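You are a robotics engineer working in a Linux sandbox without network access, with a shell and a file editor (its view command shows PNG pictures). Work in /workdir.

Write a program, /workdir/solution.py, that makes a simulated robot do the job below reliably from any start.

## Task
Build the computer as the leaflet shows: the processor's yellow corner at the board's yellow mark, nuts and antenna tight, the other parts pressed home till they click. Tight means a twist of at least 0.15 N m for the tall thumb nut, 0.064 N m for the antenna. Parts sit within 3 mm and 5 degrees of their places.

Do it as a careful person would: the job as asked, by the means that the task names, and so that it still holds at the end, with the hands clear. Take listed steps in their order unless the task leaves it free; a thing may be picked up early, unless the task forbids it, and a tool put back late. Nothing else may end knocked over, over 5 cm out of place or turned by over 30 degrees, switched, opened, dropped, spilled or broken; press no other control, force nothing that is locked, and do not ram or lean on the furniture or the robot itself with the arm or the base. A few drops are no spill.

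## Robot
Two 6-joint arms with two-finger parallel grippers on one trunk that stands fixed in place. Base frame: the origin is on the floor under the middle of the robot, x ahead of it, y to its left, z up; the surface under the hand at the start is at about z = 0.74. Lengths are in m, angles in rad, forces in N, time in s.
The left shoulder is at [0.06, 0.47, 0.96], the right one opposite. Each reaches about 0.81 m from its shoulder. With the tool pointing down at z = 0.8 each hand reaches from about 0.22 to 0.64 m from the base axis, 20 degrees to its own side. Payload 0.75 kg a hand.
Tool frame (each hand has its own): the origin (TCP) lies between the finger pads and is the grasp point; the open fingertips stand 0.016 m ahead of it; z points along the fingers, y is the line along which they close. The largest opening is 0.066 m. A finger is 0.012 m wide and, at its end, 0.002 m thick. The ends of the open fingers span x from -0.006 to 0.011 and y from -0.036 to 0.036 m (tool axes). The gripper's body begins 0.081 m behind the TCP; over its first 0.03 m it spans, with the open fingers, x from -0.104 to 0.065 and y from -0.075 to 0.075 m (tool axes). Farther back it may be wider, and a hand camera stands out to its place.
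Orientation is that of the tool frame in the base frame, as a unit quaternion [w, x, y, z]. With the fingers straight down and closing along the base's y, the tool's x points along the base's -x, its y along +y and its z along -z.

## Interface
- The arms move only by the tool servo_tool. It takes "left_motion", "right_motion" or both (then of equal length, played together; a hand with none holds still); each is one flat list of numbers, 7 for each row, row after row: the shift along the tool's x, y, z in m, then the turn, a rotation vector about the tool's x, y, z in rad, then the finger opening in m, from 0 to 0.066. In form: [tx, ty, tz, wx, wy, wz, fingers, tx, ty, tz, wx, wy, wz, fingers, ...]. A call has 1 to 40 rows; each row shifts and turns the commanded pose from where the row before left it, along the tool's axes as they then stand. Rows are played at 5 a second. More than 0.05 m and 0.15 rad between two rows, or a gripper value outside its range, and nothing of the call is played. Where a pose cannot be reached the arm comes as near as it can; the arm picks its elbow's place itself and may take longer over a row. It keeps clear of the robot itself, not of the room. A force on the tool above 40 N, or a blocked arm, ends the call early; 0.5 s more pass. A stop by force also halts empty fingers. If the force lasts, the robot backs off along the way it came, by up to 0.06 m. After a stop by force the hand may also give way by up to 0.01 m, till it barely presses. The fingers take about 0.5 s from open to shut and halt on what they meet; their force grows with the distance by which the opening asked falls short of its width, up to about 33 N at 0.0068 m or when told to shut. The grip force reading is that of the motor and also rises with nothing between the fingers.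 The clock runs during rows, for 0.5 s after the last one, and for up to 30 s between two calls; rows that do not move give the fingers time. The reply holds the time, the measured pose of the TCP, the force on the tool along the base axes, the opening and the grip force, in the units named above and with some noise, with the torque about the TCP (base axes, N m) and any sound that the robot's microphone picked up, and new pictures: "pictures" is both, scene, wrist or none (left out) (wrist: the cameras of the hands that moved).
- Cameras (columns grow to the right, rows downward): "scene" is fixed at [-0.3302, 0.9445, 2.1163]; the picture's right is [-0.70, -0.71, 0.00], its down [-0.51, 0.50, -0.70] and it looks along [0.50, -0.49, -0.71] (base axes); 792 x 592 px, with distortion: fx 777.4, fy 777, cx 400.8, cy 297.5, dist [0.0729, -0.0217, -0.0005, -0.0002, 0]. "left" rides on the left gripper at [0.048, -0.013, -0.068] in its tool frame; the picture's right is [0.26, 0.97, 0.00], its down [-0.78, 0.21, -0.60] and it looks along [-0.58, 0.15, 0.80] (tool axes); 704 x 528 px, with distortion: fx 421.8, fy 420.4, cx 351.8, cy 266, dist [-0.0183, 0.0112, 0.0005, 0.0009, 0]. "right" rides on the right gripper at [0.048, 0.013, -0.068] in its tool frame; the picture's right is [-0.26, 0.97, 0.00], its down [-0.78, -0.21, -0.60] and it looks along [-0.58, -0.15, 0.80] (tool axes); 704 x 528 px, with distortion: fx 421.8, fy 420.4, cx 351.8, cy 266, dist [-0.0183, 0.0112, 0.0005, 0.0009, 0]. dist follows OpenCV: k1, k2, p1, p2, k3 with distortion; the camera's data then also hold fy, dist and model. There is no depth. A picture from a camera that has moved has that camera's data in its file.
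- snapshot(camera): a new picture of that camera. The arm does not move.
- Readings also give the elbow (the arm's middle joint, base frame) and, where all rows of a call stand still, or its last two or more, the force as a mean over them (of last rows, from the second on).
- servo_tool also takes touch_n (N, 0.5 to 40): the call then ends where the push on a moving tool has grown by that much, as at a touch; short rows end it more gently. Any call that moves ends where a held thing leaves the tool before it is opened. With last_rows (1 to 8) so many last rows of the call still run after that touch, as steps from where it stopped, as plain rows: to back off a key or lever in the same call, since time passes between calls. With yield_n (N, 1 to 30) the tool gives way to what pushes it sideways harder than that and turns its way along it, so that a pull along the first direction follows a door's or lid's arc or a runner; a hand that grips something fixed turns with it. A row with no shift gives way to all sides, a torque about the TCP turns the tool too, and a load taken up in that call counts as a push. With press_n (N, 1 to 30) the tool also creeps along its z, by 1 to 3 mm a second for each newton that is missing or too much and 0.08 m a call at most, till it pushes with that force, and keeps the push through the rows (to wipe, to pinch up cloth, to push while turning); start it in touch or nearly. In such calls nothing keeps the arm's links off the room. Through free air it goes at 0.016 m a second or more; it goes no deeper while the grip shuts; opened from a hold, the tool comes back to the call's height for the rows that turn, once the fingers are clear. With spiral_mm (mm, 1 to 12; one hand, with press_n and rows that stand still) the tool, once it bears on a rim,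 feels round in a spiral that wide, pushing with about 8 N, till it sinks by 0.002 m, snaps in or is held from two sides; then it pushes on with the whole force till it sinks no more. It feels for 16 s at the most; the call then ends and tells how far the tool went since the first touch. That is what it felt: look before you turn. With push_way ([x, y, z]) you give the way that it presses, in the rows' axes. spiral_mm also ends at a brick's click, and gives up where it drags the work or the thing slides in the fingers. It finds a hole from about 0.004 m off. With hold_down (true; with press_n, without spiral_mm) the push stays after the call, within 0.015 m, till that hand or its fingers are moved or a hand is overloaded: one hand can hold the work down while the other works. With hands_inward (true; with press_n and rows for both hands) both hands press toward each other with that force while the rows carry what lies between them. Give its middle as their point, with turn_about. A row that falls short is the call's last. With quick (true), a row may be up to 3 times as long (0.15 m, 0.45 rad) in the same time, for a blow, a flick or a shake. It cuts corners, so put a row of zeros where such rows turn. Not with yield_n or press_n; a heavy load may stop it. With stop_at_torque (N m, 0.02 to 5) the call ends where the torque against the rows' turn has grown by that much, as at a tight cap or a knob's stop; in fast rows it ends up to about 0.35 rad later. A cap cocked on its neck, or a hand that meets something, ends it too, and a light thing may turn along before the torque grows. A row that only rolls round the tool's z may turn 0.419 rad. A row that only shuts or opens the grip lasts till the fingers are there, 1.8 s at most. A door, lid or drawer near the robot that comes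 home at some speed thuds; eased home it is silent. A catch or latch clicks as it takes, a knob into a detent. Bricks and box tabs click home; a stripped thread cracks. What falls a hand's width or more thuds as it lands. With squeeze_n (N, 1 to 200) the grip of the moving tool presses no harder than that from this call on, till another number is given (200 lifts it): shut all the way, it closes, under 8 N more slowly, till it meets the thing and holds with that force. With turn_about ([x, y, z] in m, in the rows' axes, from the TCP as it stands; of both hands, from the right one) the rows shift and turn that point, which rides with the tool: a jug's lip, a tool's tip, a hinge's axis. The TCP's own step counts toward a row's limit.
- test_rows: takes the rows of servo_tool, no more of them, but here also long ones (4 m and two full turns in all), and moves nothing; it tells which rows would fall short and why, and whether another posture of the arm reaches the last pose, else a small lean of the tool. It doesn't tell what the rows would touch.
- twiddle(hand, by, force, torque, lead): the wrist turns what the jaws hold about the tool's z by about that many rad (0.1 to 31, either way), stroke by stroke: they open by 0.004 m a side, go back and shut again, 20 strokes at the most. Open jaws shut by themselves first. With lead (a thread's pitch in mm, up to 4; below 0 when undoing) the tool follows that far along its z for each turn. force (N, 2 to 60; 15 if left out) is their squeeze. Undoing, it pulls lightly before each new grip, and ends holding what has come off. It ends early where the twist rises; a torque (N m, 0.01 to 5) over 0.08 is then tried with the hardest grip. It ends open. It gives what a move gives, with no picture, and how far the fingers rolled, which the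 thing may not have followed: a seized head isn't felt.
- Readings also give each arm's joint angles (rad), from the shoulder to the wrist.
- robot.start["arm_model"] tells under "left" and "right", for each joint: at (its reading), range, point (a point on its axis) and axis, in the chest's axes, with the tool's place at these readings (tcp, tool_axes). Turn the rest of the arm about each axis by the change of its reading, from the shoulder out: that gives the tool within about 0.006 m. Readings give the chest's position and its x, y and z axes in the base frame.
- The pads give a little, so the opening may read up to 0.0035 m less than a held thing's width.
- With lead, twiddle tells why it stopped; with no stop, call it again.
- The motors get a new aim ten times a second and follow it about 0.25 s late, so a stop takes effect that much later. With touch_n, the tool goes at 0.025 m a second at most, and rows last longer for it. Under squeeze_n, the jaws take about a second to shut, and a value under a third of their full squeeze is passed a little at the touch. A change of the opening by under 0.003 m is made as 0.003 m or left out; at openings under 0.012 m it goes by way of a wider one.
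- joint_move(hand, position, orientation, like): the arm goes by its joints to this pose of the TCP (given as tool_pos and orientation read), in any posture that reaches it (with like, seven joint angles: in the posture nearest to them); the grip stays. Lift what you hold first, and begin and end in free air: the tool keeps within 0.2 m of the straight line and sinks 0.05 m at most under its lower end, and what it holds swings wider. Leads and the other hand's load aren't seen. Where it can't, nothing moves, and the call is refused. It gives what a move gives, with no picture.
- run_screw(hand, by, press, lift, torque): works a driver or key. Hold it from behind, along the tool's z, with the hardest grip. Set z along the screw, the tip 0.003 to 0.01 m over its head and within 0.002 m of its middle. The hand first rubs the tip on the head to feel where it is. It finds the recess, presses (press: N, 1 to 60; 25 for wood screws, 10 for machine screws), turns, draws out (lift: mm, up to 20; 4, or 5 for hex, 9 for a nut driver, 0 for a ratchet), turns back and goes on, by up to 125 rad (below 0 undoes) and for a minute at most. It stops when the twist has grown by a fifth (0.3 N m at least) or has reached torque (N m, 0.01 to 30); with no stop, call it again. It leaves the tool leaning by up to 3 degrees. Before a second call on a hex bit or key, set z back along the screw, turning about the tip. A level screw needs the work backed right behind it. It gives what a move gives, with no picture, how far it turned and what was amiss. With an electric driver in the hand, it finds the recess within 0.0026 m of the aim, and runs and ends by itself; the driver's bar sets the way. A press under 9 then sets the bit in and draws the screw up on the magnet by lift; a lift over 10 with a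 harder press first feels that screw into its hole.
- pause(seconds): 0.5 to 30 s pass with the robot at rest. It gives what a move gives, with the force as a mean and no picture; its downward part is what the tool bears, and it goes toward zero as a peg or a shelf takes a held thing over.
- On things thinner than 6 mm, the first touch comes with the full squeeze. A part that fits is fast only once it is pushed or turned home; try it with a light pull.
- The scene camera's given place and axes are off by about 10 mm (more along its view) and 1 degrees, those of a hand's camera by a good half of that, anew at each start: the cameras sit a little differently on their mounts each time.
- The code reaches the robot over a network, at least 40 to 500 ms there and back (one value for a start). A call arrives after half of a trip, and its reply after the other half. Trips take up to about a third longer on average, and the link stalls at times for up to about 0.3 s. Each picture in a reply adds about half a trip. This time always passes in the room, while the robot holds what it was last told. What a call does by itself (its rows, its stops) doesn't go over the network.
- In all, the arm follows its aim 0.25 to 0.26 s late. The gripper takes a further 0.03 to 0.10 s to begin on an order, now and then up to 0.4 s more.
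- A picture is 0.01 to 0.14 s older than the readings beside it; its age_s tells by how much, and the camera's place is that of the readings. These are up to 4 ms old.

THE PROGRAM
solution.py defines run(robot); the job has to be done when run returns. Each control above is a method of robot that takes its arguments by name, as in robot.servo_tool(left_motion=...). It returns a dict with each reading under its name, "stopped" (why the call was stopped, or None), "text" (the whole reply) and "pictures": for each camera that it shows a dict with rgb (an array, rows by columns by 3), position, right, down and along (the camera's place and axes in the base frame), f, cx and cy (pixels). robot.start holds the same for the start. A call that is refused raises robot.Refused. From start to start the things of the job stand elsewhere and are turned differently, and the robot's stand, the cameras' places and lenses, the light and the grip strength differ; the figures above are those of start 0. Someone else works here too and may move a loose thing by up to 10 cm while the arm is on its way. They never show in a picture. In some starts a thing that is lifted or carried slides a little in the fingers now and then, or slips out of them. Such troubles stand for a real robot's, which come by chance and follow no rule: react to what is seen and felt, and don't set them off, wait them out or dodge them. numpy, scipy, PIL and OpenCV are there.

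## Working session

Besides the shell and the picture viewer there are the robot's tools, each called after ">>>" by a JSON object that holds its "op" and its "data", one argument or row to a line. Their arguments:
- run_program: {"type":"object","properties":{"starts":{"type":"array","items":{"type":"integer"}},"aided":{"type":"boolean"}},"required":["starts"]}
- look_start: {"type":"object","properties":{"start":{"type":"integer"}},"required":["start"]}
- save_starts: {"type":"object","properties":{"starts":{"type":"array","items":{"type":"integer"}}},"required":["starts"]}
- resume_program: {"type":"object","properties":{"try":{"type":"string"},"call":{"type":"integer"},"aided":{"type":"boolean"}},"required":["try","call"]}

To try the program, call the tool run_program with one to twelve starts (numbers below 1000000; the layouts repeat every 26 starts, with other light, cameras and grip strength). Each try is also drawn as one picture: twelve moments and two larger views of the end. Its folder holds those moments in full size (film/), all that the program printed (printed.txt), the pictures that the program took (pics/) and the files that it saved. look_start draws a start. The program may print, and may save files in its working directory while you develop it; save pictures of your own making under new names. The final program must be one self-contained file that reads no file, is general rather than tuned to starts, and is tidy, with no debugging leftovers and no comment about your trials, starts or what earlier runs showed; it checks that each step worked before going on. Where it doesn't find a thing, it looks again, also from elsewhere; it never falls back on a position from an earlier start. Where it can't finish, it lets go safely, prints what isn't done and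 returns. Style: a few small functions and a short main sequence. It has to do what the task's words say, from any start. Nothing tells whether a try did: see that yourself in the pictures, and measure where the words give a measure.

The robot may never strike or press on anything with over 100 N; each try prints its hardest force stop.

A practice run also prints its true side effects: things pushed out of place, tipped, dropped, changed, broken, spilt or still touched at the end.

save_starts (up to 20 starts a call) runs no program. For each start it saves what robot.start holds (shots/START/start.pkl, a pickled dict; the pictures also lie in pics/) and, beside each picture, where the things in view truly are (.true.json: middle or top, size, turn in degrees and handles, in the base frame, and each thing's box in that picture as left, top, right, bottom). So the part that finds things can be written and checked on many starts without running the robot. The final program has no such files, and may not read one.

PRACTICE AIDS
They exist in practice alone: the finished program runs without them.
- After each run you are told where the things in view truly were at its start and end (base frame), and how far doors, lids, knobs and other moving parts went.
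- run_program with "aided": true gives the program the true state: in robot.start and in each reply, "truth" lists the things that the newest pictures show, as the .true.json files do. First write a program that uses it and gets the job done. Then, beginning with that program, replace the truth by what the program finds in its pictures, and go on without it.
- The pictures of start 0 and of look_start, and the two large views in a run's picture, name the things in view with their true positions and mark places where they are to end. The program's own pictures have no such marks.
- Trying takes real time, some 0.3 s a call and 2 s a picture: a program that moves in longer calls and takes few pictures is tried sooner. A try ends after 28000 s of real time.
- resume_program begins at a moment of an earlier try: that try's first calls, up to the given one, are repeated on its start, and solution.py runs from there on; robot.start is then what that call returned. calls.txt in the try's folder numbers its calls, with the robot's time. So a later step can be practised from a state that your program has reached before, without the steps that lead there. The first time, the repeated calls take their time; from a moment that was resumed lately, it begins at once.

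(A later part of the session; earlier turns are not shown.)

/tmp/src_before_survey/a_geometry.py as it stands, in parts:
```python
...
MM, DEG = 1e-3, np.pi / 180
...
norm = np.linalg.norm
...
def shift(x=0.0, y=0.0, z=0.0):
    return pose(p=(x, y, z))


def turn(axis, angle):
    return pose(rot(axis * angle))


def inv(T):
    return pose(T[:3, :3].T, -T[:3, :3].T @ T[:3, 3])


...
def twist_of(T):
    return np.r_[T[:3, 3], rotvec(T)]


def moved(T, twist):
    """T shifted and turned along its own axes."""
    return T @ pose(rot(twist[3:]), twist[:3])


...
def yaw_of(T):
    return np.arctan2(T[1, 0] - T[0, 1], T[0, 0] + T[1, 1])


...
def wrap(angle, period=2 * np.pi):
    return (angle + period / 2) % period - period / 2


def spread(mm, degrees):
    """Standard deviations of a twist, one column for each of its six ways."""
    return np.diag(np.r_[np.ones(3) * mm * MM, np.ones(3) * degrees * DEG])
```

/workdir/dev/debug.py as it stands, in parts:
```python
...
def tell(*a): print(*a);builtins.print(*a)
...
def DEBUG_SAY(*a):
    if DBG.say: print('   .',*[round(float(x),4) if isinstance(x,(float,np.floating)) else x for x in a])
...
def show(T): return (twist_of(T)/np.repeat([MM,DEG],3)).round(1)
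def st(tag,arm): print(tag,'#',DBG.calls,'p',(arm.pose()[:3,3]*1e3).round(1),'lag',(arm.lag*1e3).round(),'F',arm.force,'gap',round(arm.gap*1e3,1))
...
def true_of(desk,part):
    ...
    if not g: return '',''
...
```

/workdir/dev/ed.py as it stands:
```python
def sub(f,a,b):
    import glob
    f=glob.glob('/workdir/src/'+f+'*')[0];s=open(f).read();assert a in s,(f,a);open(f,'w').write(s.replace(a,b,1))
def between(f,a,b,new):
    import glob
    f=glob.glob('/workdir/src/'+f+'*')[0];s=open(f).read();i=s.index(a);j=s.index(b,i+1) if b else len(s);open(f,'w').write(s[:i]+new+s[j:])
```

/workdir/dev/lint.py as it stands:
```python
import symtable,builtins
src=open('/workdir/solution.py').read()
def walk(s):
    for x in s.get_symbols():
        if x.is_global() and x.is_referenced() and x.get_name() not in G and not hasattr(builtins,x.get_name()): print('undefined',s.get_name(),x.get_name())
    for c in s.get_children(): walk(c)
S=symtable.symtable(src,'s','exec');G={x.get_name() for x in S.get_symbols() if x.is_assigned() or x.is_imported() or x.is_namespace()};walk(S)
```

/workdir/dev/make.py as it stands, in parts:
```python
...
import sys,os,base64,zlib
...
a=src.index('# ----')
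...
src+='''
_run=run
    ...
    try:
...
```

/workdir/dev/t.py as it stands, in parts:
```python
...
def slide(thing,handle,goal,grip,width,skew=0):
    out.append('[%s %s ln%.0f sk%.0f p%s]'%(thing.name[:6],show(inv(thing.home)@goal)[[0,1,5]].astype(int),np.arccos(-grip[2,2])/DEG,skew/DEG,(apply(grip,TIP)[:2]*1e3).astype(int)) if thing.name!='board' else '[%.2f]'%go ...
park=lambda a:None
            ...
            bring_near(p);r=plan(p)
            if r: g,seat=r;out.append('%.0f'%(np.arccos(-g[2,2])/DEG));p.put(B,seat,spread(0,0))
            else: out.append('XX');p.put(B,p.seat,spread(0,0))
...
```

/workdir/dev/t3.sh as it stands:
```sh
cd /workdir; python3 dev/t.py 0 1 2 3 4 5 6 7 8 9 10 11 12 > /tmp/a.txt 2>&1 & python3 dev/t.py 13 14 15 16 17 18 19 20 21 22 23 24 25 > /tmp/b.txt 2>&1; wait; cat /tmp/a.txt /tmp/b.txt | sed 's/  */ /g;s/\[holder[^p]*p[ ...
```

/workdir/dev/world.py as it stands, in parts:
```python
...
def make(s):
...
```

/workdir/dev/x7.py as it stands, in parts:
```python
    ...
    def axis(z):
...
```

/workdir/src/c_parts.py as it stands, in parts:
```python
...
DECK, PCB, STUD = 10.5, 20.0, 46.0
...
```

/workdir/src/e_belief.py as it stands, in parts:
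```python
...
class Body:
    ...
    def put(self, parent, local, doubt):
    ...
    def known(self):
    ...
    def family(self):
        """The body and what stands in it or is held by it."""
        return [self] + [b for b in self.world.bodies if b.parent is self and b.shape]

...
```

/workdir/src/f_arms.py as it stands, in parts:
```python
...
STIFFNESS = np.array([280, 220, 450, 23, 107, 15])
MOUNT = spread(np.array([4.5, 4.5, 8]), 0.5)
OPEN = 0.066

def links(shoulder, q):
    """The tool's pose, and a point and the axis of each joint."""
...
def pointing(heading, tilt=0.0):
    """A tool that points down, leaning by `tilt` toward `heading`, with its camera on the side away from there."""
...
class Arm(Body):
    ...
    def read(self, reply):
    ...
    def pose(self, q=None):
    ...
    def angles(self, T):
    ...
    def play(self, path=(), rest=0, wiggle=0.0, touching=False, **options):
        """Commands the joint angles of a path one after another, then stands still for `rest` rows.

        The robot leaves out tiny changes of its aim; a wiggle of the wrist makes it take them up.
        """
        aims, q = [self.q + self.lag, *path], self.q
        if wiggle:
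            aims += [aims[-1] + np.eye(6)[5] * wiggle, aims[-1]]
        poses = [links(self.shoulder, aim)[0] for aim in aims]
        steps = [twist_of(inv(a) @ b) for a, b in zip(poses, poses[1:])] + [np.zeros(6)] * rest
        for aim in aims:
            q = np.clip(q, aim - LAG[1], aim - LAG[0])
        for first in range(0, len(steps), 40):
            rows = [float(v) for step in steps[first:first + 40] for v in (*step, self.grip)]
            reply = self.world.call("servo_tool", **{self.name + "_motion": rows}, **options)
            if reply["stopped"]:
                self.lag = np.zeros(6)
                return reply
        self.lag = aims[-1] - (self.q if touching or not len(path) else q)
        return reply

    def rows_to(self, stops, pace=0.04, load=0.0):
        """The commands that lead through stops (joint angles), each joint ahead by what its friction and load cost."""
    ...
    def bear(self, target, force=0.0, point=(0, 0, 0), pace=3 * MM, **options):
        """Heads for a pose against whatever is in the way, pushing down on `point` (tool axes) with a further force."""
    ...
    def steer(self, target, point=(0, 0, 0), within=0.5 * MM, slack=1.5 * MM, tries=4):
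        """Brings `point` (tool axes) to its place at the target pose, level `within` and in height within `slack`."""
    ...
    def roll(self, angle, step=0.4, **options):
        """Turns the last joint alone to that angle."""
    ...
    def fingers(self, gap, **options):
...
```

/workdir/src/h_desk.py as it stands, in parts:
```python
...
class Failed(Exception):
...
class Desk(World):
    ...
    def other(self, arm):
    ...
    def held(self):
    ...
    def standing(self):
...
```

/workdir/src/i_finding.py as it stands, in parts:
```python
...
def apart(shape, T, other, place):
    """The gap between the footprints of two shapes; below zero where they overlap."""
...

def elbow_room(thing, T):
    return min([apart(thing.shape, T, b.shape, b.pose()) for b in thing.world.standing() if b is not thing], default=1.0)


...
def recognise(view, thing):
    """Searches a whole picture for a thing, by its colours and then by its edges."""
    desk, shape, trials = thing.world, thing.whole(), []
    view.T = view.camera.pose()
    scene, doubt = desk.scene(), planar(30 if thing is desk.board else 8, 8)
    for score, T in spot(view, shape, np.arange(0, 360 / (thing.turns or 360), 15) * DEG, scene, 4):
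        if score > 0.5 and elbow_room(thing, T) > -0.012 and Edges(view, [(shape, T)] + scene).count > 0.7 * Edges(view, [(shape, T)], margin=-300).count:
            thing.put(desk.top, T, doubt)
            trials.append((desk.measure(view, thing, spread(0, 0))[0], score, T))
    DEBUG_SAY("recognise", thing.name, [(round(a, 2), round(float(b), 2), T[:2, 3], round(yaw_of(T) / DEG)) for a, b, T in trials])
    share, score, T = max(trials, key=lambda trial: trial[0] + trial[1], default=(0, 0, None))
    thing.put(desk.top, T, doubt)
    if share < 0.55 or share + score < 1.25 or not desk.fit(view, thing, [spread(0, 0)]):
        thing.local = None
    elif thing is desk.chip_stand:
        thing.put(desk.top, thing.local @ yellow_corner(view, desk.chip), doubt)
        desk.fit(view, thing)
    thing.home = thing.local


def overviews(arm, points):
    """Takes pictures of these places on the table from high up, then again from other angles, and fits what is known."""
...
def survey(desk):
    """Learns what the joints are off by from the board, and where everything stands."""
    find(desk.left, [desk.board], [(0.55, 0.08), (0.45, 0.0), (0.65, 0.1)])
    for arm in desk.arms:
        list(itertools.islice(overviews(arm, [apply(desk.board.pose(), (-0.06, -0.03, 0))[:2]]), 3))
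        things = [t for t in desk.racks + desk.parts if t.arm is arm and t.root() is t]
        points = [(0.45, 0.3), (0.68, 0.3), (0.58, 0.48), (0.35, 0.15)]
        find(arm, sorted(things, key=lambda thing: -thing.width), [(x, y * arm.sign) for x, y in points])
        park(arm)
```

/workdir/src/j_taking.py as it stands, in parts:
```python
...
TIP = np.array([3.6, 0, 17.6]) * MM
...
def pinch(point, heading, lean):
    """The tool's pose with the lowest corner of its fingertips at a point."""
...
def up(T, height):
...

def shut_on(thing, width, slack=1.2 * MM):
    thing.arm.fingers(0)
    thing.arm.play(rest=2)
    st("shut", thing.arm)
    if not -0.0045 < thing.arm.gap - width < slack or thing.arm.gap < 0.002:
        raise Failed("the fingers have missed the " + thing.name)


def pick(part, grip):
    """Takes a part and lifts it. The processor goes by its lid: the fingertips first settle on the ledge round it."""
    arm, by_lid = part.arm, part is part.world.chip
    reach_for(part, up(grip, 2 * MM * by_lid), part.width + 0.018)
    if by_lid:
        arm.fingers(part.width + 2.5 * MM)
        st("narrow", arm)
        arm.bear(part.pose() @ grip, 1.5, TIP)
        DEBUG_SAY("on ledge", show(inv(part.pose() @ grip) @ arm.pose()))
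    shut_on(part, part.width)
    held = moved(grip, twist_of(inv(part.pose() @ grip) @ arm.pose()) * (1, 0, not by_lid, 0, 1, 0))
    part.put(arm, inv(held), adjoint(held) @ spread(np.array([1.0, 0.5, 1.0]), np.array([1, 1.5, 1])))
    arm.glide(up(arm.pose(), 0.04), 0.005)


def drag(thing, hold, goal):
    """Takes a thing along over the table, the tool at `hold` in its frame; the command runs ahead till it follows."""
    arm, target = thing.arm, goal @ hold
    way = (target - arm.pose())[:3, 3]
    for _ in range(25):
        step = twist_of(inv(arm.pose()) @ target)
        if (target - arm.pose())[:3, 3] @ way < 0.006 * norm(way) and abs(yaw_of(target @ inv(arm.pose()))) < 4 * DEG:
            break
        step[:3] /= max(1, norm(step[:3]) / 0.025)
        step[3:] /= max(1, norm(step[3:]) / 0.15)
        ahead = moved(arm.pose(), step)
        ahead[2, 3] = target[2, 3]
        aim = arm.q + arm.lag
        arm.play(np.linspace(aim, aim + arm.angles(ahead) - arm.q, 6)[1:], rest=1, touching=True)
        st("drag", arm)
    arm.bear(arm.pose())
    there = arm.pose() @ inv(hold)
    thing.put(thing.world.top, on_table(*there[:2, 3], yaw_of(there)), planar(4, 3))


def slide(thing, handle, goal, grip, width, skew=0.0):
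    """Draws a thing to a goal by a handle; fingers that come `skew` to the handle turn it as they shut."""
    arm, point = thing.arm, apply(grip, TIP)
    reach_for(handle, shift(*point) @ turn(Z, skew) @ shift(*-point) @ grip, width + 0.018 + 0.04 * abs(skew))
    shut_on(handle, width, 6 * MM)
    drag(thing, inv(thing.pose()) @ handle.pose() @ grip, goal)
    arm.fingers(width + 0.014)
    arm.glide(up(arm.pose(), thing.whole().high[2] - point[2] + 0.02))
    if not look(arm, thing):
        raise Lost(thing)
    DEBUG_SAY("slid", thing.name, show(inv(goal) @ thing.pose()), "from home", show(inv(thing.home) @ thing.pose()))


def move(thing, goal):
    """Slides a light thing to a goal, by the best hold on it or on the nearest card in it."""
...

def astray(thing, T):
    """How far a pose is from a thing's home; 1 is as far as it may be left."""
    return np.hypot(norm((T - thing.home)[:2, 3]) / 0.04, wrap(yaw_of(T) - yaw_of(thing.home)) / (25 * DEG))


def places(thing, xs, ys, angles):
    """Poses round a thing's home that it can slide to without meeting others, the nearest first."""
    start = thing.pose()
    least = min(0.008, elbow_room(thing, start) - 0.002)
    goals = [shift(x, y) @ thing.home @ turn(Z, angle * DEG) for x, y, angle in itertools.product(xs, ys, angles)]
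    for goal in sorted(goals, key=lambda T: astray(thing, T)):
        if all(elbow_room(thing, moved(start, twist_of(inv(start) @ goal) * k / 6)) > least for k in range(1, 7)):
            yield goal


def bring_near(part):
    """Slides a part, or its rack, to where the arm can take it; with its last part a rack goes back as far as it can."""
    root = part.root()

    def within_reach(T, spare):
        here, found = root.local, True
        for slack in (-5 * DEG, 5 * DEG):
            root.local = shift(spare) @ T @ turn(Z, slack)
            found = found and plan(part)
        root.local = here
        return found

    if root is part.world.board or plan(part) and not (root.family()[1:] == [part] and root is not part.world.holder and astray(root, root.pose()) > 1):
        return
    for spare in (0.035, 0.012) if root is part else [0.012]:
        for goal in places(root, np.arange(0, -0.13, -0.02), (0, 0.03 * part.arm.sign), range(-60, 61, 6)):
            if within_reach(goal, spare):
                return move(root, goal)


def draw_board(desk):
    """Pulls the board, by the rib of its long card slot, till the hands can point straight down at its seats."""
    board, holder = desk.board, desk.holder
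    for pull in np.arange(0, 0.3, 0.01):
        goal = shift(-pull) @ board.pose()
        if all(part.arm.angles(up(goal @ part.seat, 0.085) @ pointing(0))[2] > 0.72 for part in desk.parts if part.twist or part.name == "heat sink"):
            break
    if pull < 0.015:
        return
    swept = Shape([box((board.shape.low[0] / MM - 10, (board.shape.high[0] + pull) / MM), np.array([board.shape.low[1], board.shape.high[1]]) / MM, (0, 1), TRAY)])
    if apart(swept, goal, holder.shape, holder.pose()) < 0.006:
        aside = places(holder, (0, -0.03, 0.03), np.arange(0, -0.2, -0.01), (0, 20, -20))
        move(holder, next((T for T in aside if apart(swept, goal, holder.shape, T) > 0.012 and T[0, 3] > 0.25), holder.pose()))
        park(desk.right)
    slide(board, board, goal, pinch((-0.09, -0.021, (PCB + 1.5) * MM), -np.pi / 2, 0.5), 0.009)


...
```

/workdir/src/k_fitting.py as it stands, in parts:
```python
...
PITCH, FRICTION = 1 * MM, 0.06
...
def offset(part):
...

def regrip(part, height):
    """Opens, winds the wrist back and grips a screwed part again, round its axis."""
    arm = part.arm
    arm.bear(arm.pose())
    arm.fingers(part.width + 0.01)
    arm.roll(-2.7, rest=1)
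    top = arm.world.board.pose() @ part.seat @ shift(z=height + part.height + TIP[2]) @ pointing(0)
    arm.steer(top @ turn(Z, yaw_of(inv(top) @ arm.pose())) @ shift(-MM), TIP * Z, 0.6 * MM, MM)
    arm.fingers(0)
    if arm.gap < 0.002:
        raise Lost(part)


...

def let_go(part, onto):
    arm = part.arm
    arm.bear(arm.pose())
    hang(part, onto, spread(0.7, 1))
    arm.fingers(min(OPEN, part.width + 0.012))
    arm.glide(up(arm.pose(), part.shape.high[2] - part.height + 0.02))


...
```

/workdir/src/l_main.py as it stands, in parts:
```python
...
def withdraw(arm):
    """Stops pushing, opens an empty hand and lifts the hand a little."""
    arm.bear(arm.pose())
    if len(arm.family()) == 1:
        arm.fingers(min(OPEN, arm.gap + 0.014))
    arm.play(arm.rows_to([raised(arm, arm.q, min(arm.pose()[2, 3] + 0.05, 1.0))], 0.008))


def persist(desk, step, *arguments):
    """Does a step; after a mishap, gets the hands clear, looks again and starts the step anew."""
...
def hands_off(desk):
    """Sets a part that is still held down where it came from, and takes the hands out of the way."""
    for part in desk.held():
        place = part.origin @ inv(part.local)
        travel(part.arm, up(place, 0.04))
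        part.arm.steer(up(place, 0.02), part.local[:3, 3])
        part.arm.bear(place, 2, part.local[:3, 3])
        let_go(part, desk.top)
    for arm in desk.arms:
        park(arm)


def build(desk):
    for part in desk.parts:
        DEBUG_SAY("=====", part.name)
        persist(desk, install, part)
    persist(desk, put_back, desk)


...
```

```bash
cd /workdir && grep -h "slid board" runs/03[1-4]*/say.txt | cut -c1-60 | tail -22 | sed 's/  */ /g' | tr '\n' ' '; cat > /tmp/ta.py <<'E'
exec(open('/workdir/dev/world.py').read())
P_=__builtins__.print
for s in (2,3,8,10,13,14,17,20,23,24):
    d=make(s);B,H=d.board,d.holder;row=[]
    for dy in (0,.01,.02,.03,.04):
        for pull in np.arange(0,.3,.01):
            goal=shift(-pull,dy)@B.pose()
            if all(p.arm.angles(up(goal@p.seat,.085)@pointing(0))[2]>.72 for p in d.parts if p.twist or p.name=='heat sink'): break
        path=[moved(B.pose(),twist_of(inv(B.pose())@goal)*k/6) for k in range(1,7)]
        room=min(apart(B.shape,T,b.shape,b.pose()) for T in path for b in d.standing() if b not in(B,H))
        best=min((max(np.hypot(x,y)/.05,abs(a)/30),x,y,a) for x in (0,-.015,-.03) for y in np.arange(0,-.12,-.004) for a in (0,-20,20) if all(apart(B.shape,T,H.shape,shift(x,y)@H.pose()@turn(Z,a*DEG))>.004 for T in path[-3:]))
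        row.append('%.0f:r%.0f h%.0f'%(goal[0,3]*100,room*1e3,np.hypot(best[1],best[2])*1e3))
    P_(s,*row,sep='  ')
E
python3 /tmp/ta.py
```

```text
 . slid board [-2.6 -2.3 0.1 -0. 0. 0.3] from home [-  . slid board [ 2.2 -0.2 -0.1 -0. -0. 0. ] from home [-  . slid board [-1.7 -1.8 0.1 -0. 0. 0. ] from home [-  . slid board [-0.2 -0.9 0.1 -0. 0. 0.4] from home [-  . slid board [-1.2 -1.5 0.2 0. 0. 0.6] from home [-  . slid board [-2.2 -0.9 0.2 0. 0. 0.1] from home [-  . slid board [-3.3 -2.1 0.1 0. -0. 0.3] from home [-  . slid board [-3.2 -0.9 0.1 0. -0. 0.3] from home [-  . slid board [ 2. -0.5 -0. -0. -0. 0.1] from home [-  . slid board [-1.5 -0.7 0.1 0. -0. 0.6] from home [-  . slid board [ 1. -0.3 -0.1 -0. -0. 0.3] from home [-  . slid board [-0.3 1.9 0. 0. -0. 1. ] from home [-  . slid board [-1.1 1.1 0.1 0. 0. 0.7] from home [-  . slid board [-1.1 -1. -0.3 -0. 0. -0.1] from home [-  . slid board [-0.3 1.6 -0. -0. -0. 0.5] from home [-  . slid board [-1.4 -1.7 0.1 0. 0. 0.1] from home [-  . slid board [ 1.4 -1.2 0.2 0. 0. 0.2] from home [-  . slid board [-2.5 -0.4 0. 0. -0. 0.1] from home [-  . slid board [ 4. 1.6 0.1 0. -0. 0.4] from home [-  . slid board [-2.6 -0.8 0. -0. 0. 0.4] from home [-  . slid board [-2.5 -1.4 0.3 0. 0. 0.1] from home [- 2  45:r37 h44  46:r39 h32  46:r30 h24  47:r20 h20  47:r10 h12
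3  40:r21 h32  41:r11 h28  42:r1 h20  43:r-9 h16  44:r-19 h8
8  44:r20 h12  42:r10 h8  40:r-0 h0  37:r-10 h0  34:r-20 h0
10  45:r41 h48  43:r43 h40  41:r44 h32  38:r36 h28  35:r26 h20
13  40:r43 h36  41:r33 h32  42:r23 h32  43:r13 h24  44:r3 h16
14  40:r27 h72  41:r20 h68  42:r10 h60  43:r0 h52  44:r-12 h48
17  45:r15 h32  46:r13 h28  46:r3 h20  47:r-7 h4  46:r-17 h0
20  45:r18 h44  46:r8 h36  46:r-2 h32  47:r-12 h32  47:r-22 h24
23  40:r42 h56  41:r33 h48  42:r23 h39  43:r13 h32  44:r3 h28
24  44:r34 h19  42:r33 h31  40:r32 h32  37:r26 h32  34:r18 h28
```

```bash
cd /workdir && python3 - <<'E'
exec(open('/workdir/dev/ed.py').read())
between('j','def astray(thing, T):','def bring_near','''def astray(thing, T):
    """How far a pose is from a thing's home; 1 is as far as it may be left."""
    return norm([norm((T - thing.home)[:2, 3]) / 0.045, wrap(yaw_of(T) - yaw_of(thing.home)) / (26 * DEG)], 8)


def way(thing, goal):
    return [moved(thing.pose(), twist_of(inv(thing.pose()) @ goal) * k / 6) for k in range(1, 7)]


def slides(thing, goal, but=None):
    """Tells whether a thing gets to a goal without meeting others."""
    least = min(0.008, elbow_room(thing, thing.pose(), but) - 0.002)
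    return all(elbow_room(thing, T, but) > least for T in way(thing, goal))


def places(thing, xs, ys, angles):
    """Poses round a thing's home, the nearest first."""
    goals = [shift(x, y) @ thing.home @ turn(Z, angle * DEG) for x, y, angle in itertools.product(xs, ys, angles)]
    return sorted(goals, key=lambda T: astray(thing, T))


''')
sub('i','''def elbow_room(thing, T):
    return min([apart(thing.shape, T, b.shape, b.pose()) for b in thing.world.standing() if b is not thing], default=1.0)''','''def elbow_room(thing, T, but=None):
    return min([apart(thing.shape, T, b.shape, b.pose()) for b in thing.world.standing() if b not in (thing, but)], default=1.0)''')
sub('j','            if within_reach(goal, spare):','            if slides(root, goal) and within_reach(goal, spare):')
between('j','def draw_board(desk):',None,'''def handy(desk, T):
    """Tells whether the hands can point straight down at the seats of a board that lies at T."""
    return all(part.arm.angles(up(T @ part.seat, 0.085) @ pointing(0))[2] > 0.72 for part in desk.parts if part.twist or part.name == "heat sink")


def draw_board(desk):
    """Pulls the board near by the rib of its long card slot, along the way for which the holder has to yield least."""
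    board, holder, options = desk.board, desk.holder, []
    if handy(desk, shift(-0.012) @ board.pose()):
        return
    asides = [holder.pose()] + [T for T in places(holder, (0, -0.015, 0.015), np.arange(0, -0.15, -0.004), (0, 12, -12)) if slides(holder, T)]
    for y, angle in itertools.product((0, 0.01, 0.02, 0.03), (0, -5, -10)):
        for goal in (shift(x, y) @ board.pose() @ turn(Z, angle * DEG) for x in np.arange(0, -0.3, -0.01)):
            if handy(desk, goal):
                break
        path = way(board, goal)
        aside = next((T for T in asides if all(apart(board.shape, B, holder.shape, T) > 0.006 for B in path[::-1])), asides[0])
        cost = max(astray(holder, aside), 0.7) + 2 * y - 0.015 * angle + 3 * max(0, 0.4 - goal[0, 3])
        options.append((cost + 9 * (not slides(board, goal, holder)), goal, aside))
    cost, goal, aside = min(options, key=lambda option: option[0])
    if norm((aside - holder.pose())[:3, 3]) > 0.005:
        move(holder, aside)
        park(desk.right)
    slide(board, board, goal, pinch((-0.09, -0.021, (PCB + 1.5) * MM), -np.pi / 2, 0.5), 0.009)
''')
sub('l','    persist(desk, put_back, desk)\n','')
s=open('/workdir/dev/t.py').read()
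s=s.replace("'[%.2f]'%goal[0,3]","'[%.2f %s]'%(goal[0,3],show(inv(thing.home)@goal)[[1,5]].astype(int))").replace("out.append('%.0f'%(np.arccos(-g[2,2])/DEG))","out.append('%.0f'%(np.arccos(-g[2,2])/DEG) if np.arccos(-g[2,2])/DEG>38 else '.')")
open('/workdir/dev/t.py','w').write(s)
E
sed -i "s#| sed .*#| sed 's/  */ /g;s/ \\\\.//g;s/ ln[0-9]* sk[-0-9]* p\\\\[[^]]*\\\\]//g'#" dev/t3.sh; bash dev/t3.sh
```

```text
 0 [0.45 [-1 0]] 40 [card r [-39 -3 -18]] 40 4
 1 [0.44 [0 0]] [card r [-20 -1 -12]] 45 4
 2 [holder [ 2 -27 0]] [0.46 [19 0]] 40 [card r [-19 -3 -18]] 45 4
 3 [holder [-11 -25 12]] [0.41 [9 0]] [cooler [-33 22 24]] 40 [card r [-39 9 -18]] 5
 4 [0.45 [0 0]] 40 45 4
 5 [0.40 [0 0]] [card r [-36 16 -36]] [card r [-18 8 0]] 5
 6 [0.40 [0 0]] [card r [-20 -1 -12]] 4
 7 [0.45 [0 0]] [card r [-53 27 -30]] [card r [-17 9 -18]] 5
 8 [holder [ 3 -15 0]] [0.44 [0 0]] 40 [card r [-46 -17 -36]] 45 [card r [-27 -23 -18]] 5
 9 [0.45 [0 0]] 40 55 [card r [-39 4 -24]] 40 4
10 [holder [ 8 -34 0]] [0.41 [19 0]] [card r [-20 1 -12]] 40 4
11 [holder [ 0 -16 0]] [0.40 [0 0]] [card r [-20 0 -18]] 4
12 [0.44 [0 0]] [cooler [-32 22 -18]] [card r [-19 -4 -6]] 40 5
13 [holder [ 1 -31 -12]] [0.43 [30 0]] 40 [card r [-39 -3 -18]] 4
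14 [holder [ -2 -50 -12]] [0.43 [ 30 -10]] [card r [-37 13 -36]] [card r [-18 6 -12]] 5
15 [0.40 [0 0]] 45 [card r [ -2 -29 -48]] 60 [card r [-22 -28 -24]] 5
16 [0.44 [0 0]] 50 [card r [-20 0 -12]] 45 4
17 [holder [ -9 -22 12]] [0.46 [9 0]] 50 [card r [-20 0 -18]] 40 4
18 [holder [ 3 -11 0]] [0.45 [0 0]] [card r [-19 -2 -18]] 45 4
19 [0.45 [0 0]] [card r [-20 1 -18]] 45 4
20 [holder [ 22 -38 -12]] [0.46 [9 0]] 45 40 [card r [-20 0 -18]] 40 4
21 [0.45 [0 0]] [card r [-21 -28 -24]] 40 4
22 [holder [ 4 -15 0]] [0.44 [0 0]] 45 [card r [-19 -5 -6]] 50 4
23 [holder [ -8 -26 12]] [0.43 [29 -5]] 40 [card r [-60 1 -30]] 40 [card r [-40 0 -18]] 5
24 [holder [-21 -3 0]] [0.44 [0 0]] [cooler [-33 22 -18]] [card r [-20 0 -12]] 45 5
25 [holder [ -4 -19 12]] [0.44 [0 0]] 40 [card r [-38 12 -30]] 45 [card r [-19 6 -12]] 4
```

```bash
cd /workdir && grep -h "out of reach" runs/0[23]*/say.txt | grep -v "robot's body" | sed 's/.*can: //' | cut -c1-110 | sort | uniq -c | sort -rn | head -5; python3 - <<'E'
exec(open('/workdir/dev/ed.py').read())
sub('j','(0, -5, -10)):','(0, -5, -10, -14)):')
sub('f','MOUNT = spread(np.array([4.5, 4.5, 8]), 0.5)\nOPEN = 0.066','MOUNT = spread(np.array([4.5, 4.5, 8]), 0.5)\nOPEN, EMPTY = 0.066, 0.0005')
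sub('f','''            if reply["stopped"]:
                self.lag''','''            reply["stopped"] = reply["stopped"] or "out of reach" in reply["text"]
            if reply["stopped"]:
                self.lag''')
sub('e','if b.parent is self and b.shape]','if b.parent is self and b.shape and b.known()]')
between('j','def shut_on','def pick','''def shut_on(thing, least, most):
    thing.arm.fingers(0)
    thing.arm.play(rest=2)
    st("shut", thing.arm)
    if not least < thing.arm.gap < most:
        raise Failed("the fingers have missed the " + thing.name)


''')
sub('j','shut_on(part, part.width)','shut_on(part, part.width - 4.5 * MM, part.width + 1.2 * MM)')
sub('j','shut_on(handle, width, 6 * MM)','shut_on(handle, EMPTY, width + 6 * MM)')
sub('j','''    for _ in range(25):
        step''','''    for count in range(25):
        step''')
sub('j','''        arm.play(np.linspace(aim, aim + arm.angles(ahead) - arm.q, 6)[1:], rest=1, touching=True)
        st("drag", arm)
''','''        path = np.linspace(aim, aim + arm.angles(ahead) - arm.q, 6)[1:] if count else arm.rows_to([arm.angles(ahead)], 0.006)
        if arm.play(path, rest=1, touching=True)["stopped"]:
            break
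        st("drag", arm)
''')
sub('j','''    way = (target - arm.pose())[:3, 3]
''','''    course = (target - arm.pose())[:3, 3]
''')
sub('j','@ way < 0.006 * norm(way)','@ course < 0.004 * norm(course)')
between('k','def regrip','def let_go','''def regrip(part):
    """Opens, winds the wrist back and grips a screwed part again, round its axis."""
    arm, top = part.arm, part.pose() @ shift(z=part.height + TIP[2]) @ pointing(0)

    def centre(within):
        arm.steer(top @ turn(Z, yaw_of(inv(top) @ arm.pose())) @ shift(-MM), TIP * Z, within, 1.6 * within)

    arm.bear(arm.pose())
    arm.fingers(part.width + 0.01)
    centre(2.5 * MM)
    arm.roll(-2.7, rest=1)
    centre(0.6 * MM)
    arm.fingers(0)


def tighten(part):
    """Turns on in small steps; tells whether the wrist felt more than the twist that is needed."""
    arm, felt = part.arm, [0.0, 0.0]
    while len(felt) < 12 and sorted(felt)[-2] < 1.2 * part.twist + FRICTION and arm.gap > part.width - 3 * MM:
        reply = arm.roll(arm.q[5] + arm.lag[5] + 0.45 * part.twist, rest=3, touching=True)
        felt.append(-links(arm.shoulder, arm.q)[0][:3, 2] @ reply[arm.name + "_torque"])
    DEBUG_SAY("twists", np.round(felt, 2), arm.gap)
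    return sorted(felt)[-2] > part.twist + FRICTION


def screw(part):
    """Runs a part down its thread, stroke by stroke and slowly toward the end, until the wrist feels the twist that it needs."""
    arm, height, stalled, limit = part.arm, offset(part)[2, 3], False, max(0.7 * part.twist, 0.07)
    park(arm.world.other(arm))
    for _ in range(20):
        part.put(arm.world.board, up(part.seat, height), spread(0.5, 0.5))
        regrip(part)
        start, reply = arm.q[5], arm.roll(2.7, 0.145 if stalled or height < 2 * MM else 0.4, stop_at_torque=limit, rest=1)
        height = max(0.0, height - (arm.q[5] - start) / (2 * np.pi) * PITCH)
        DEBUG_SAY("stroke", arm.q[5] - start, height, arm.gap, true_of(arm.world, part)[:1])
        tight = reply["stopped"] and stalled and arm.q[5] - start < 2 and (limit > part.twist or tighten(part))
        if arm.gap < part.width - 4 * MM:
            raise Failed("the fingers have slipped off the " + part.name)
        if tight:
            return part.put(arm.world.board, part.seat, spread(0.5, 0.5))
        stalled = bool(reply["stopped"])
    raise Failed("the " + part.name + " does not get tight")


''')
sub('l','''    if len(arm.family()) == 1:
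        arm.fingers''','''    if len(arm.family()) == 1 and arm.gap > EMPTY:
        arm.fingers''')
sub('l','''    for part in desk.held():
        place''','''    for arm in desk.arms:
        withdraw(arm)
    for part in desk.held():
        place''')
sub('i','''    elif thing is desk.chip_stand:
''','''    elif thing in (desk.chip, desk.chip_stand):
''')
sub('i','''    thing.home = thing.local


def overviews''','''    thing.home = thing.local


def overviews''')
E
cat > dev/xa.py <<'E'
def build(desk):
    for part in desk.parts:
        DEBUG_SAY("=====", part.name)
        try: persist(desk, install, part)
        except (Failed, Hopeless) as e:
            tell('SKIP',part.name,e)
            if part in desk.parts[:2]: raise
            persist(desk,hands_off,desk)
E
python3 dev/make.py dev/xa.py && python3 dev/lint.py; grep -c "" runs/034_start41/say.txt; grep -h "twists" runs/034*/say.txt; grep -h "gap 1[0-9]\.[0-9]$" runs/034_start36/say.txt | grep shut; grep stroke runs/034_start36/say.txt | tail -11 | tr '\n' ' '
```

```text
      1 row 39 (row 39: joint 6 at its end (1 is at the shoulder); short by 0.012 m and 0.07 rad)']
971
   . twists [0.   0.21 0.28 0.29] 0.0194
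   . twists [0.   0.21 0.32 0.28] 0.0192
   . twists [0.   0.26 0.31 0.32] 0.0196
   . twists [0.   0.16 0.2  0.26 0.29 0.3 ] 0.0196
   . twists [0.   0.2  0.24 0.3  0.25 0.02 0.08 0.14 0.18 0.26 0.17 0.13] 0.0179
   . twists [0.   0.24 0.22 0.19 0.11 0.11 0.08 0.17 0.25 0.27 0.28 0.25] 0.0197
shut # 219 p [506.2 520.  784.3] lag [ 0.  5. -1.  3.  1.  0.] F [-0.2 -0.5  3.6] gap 19.2
shut # 321 p [584.5 546.5 784.3] lag [-1.  5.  1. -1. -0.  3.] F [-11.8  -1.7   2.3] gap 19.6
shut # 857 p [ 301.2 -152.9  812.2] lag [-0.  5. -1.  5.  1. -4.] F [-0.8 -1.2  4.1] gap 12.9
   . stroke 5.371 0.0019 0.02 ('',)    . stroke 5.369 0.0011 0.02 ('',)    . stroke 5.382 0.0002 0.0196 ('',)    . stroke 5.363 0.0 0.0196 ('',)    . stroke 0.64 0.0 0.0196 ('',)    . stroke 0.197 0.0 0.0196 ('',)    . stroke 5.402 0.0024 0.0129 ('',)    . stroke 5.386 0.0015 0.0126 ('',)    . stroke 5.382 0.0007 0.0126 ('',)    . stroke 2.669 0.0003 0.0129 ('',)    . stroke 0.078 0.0002 0.0126 ('',) 
```

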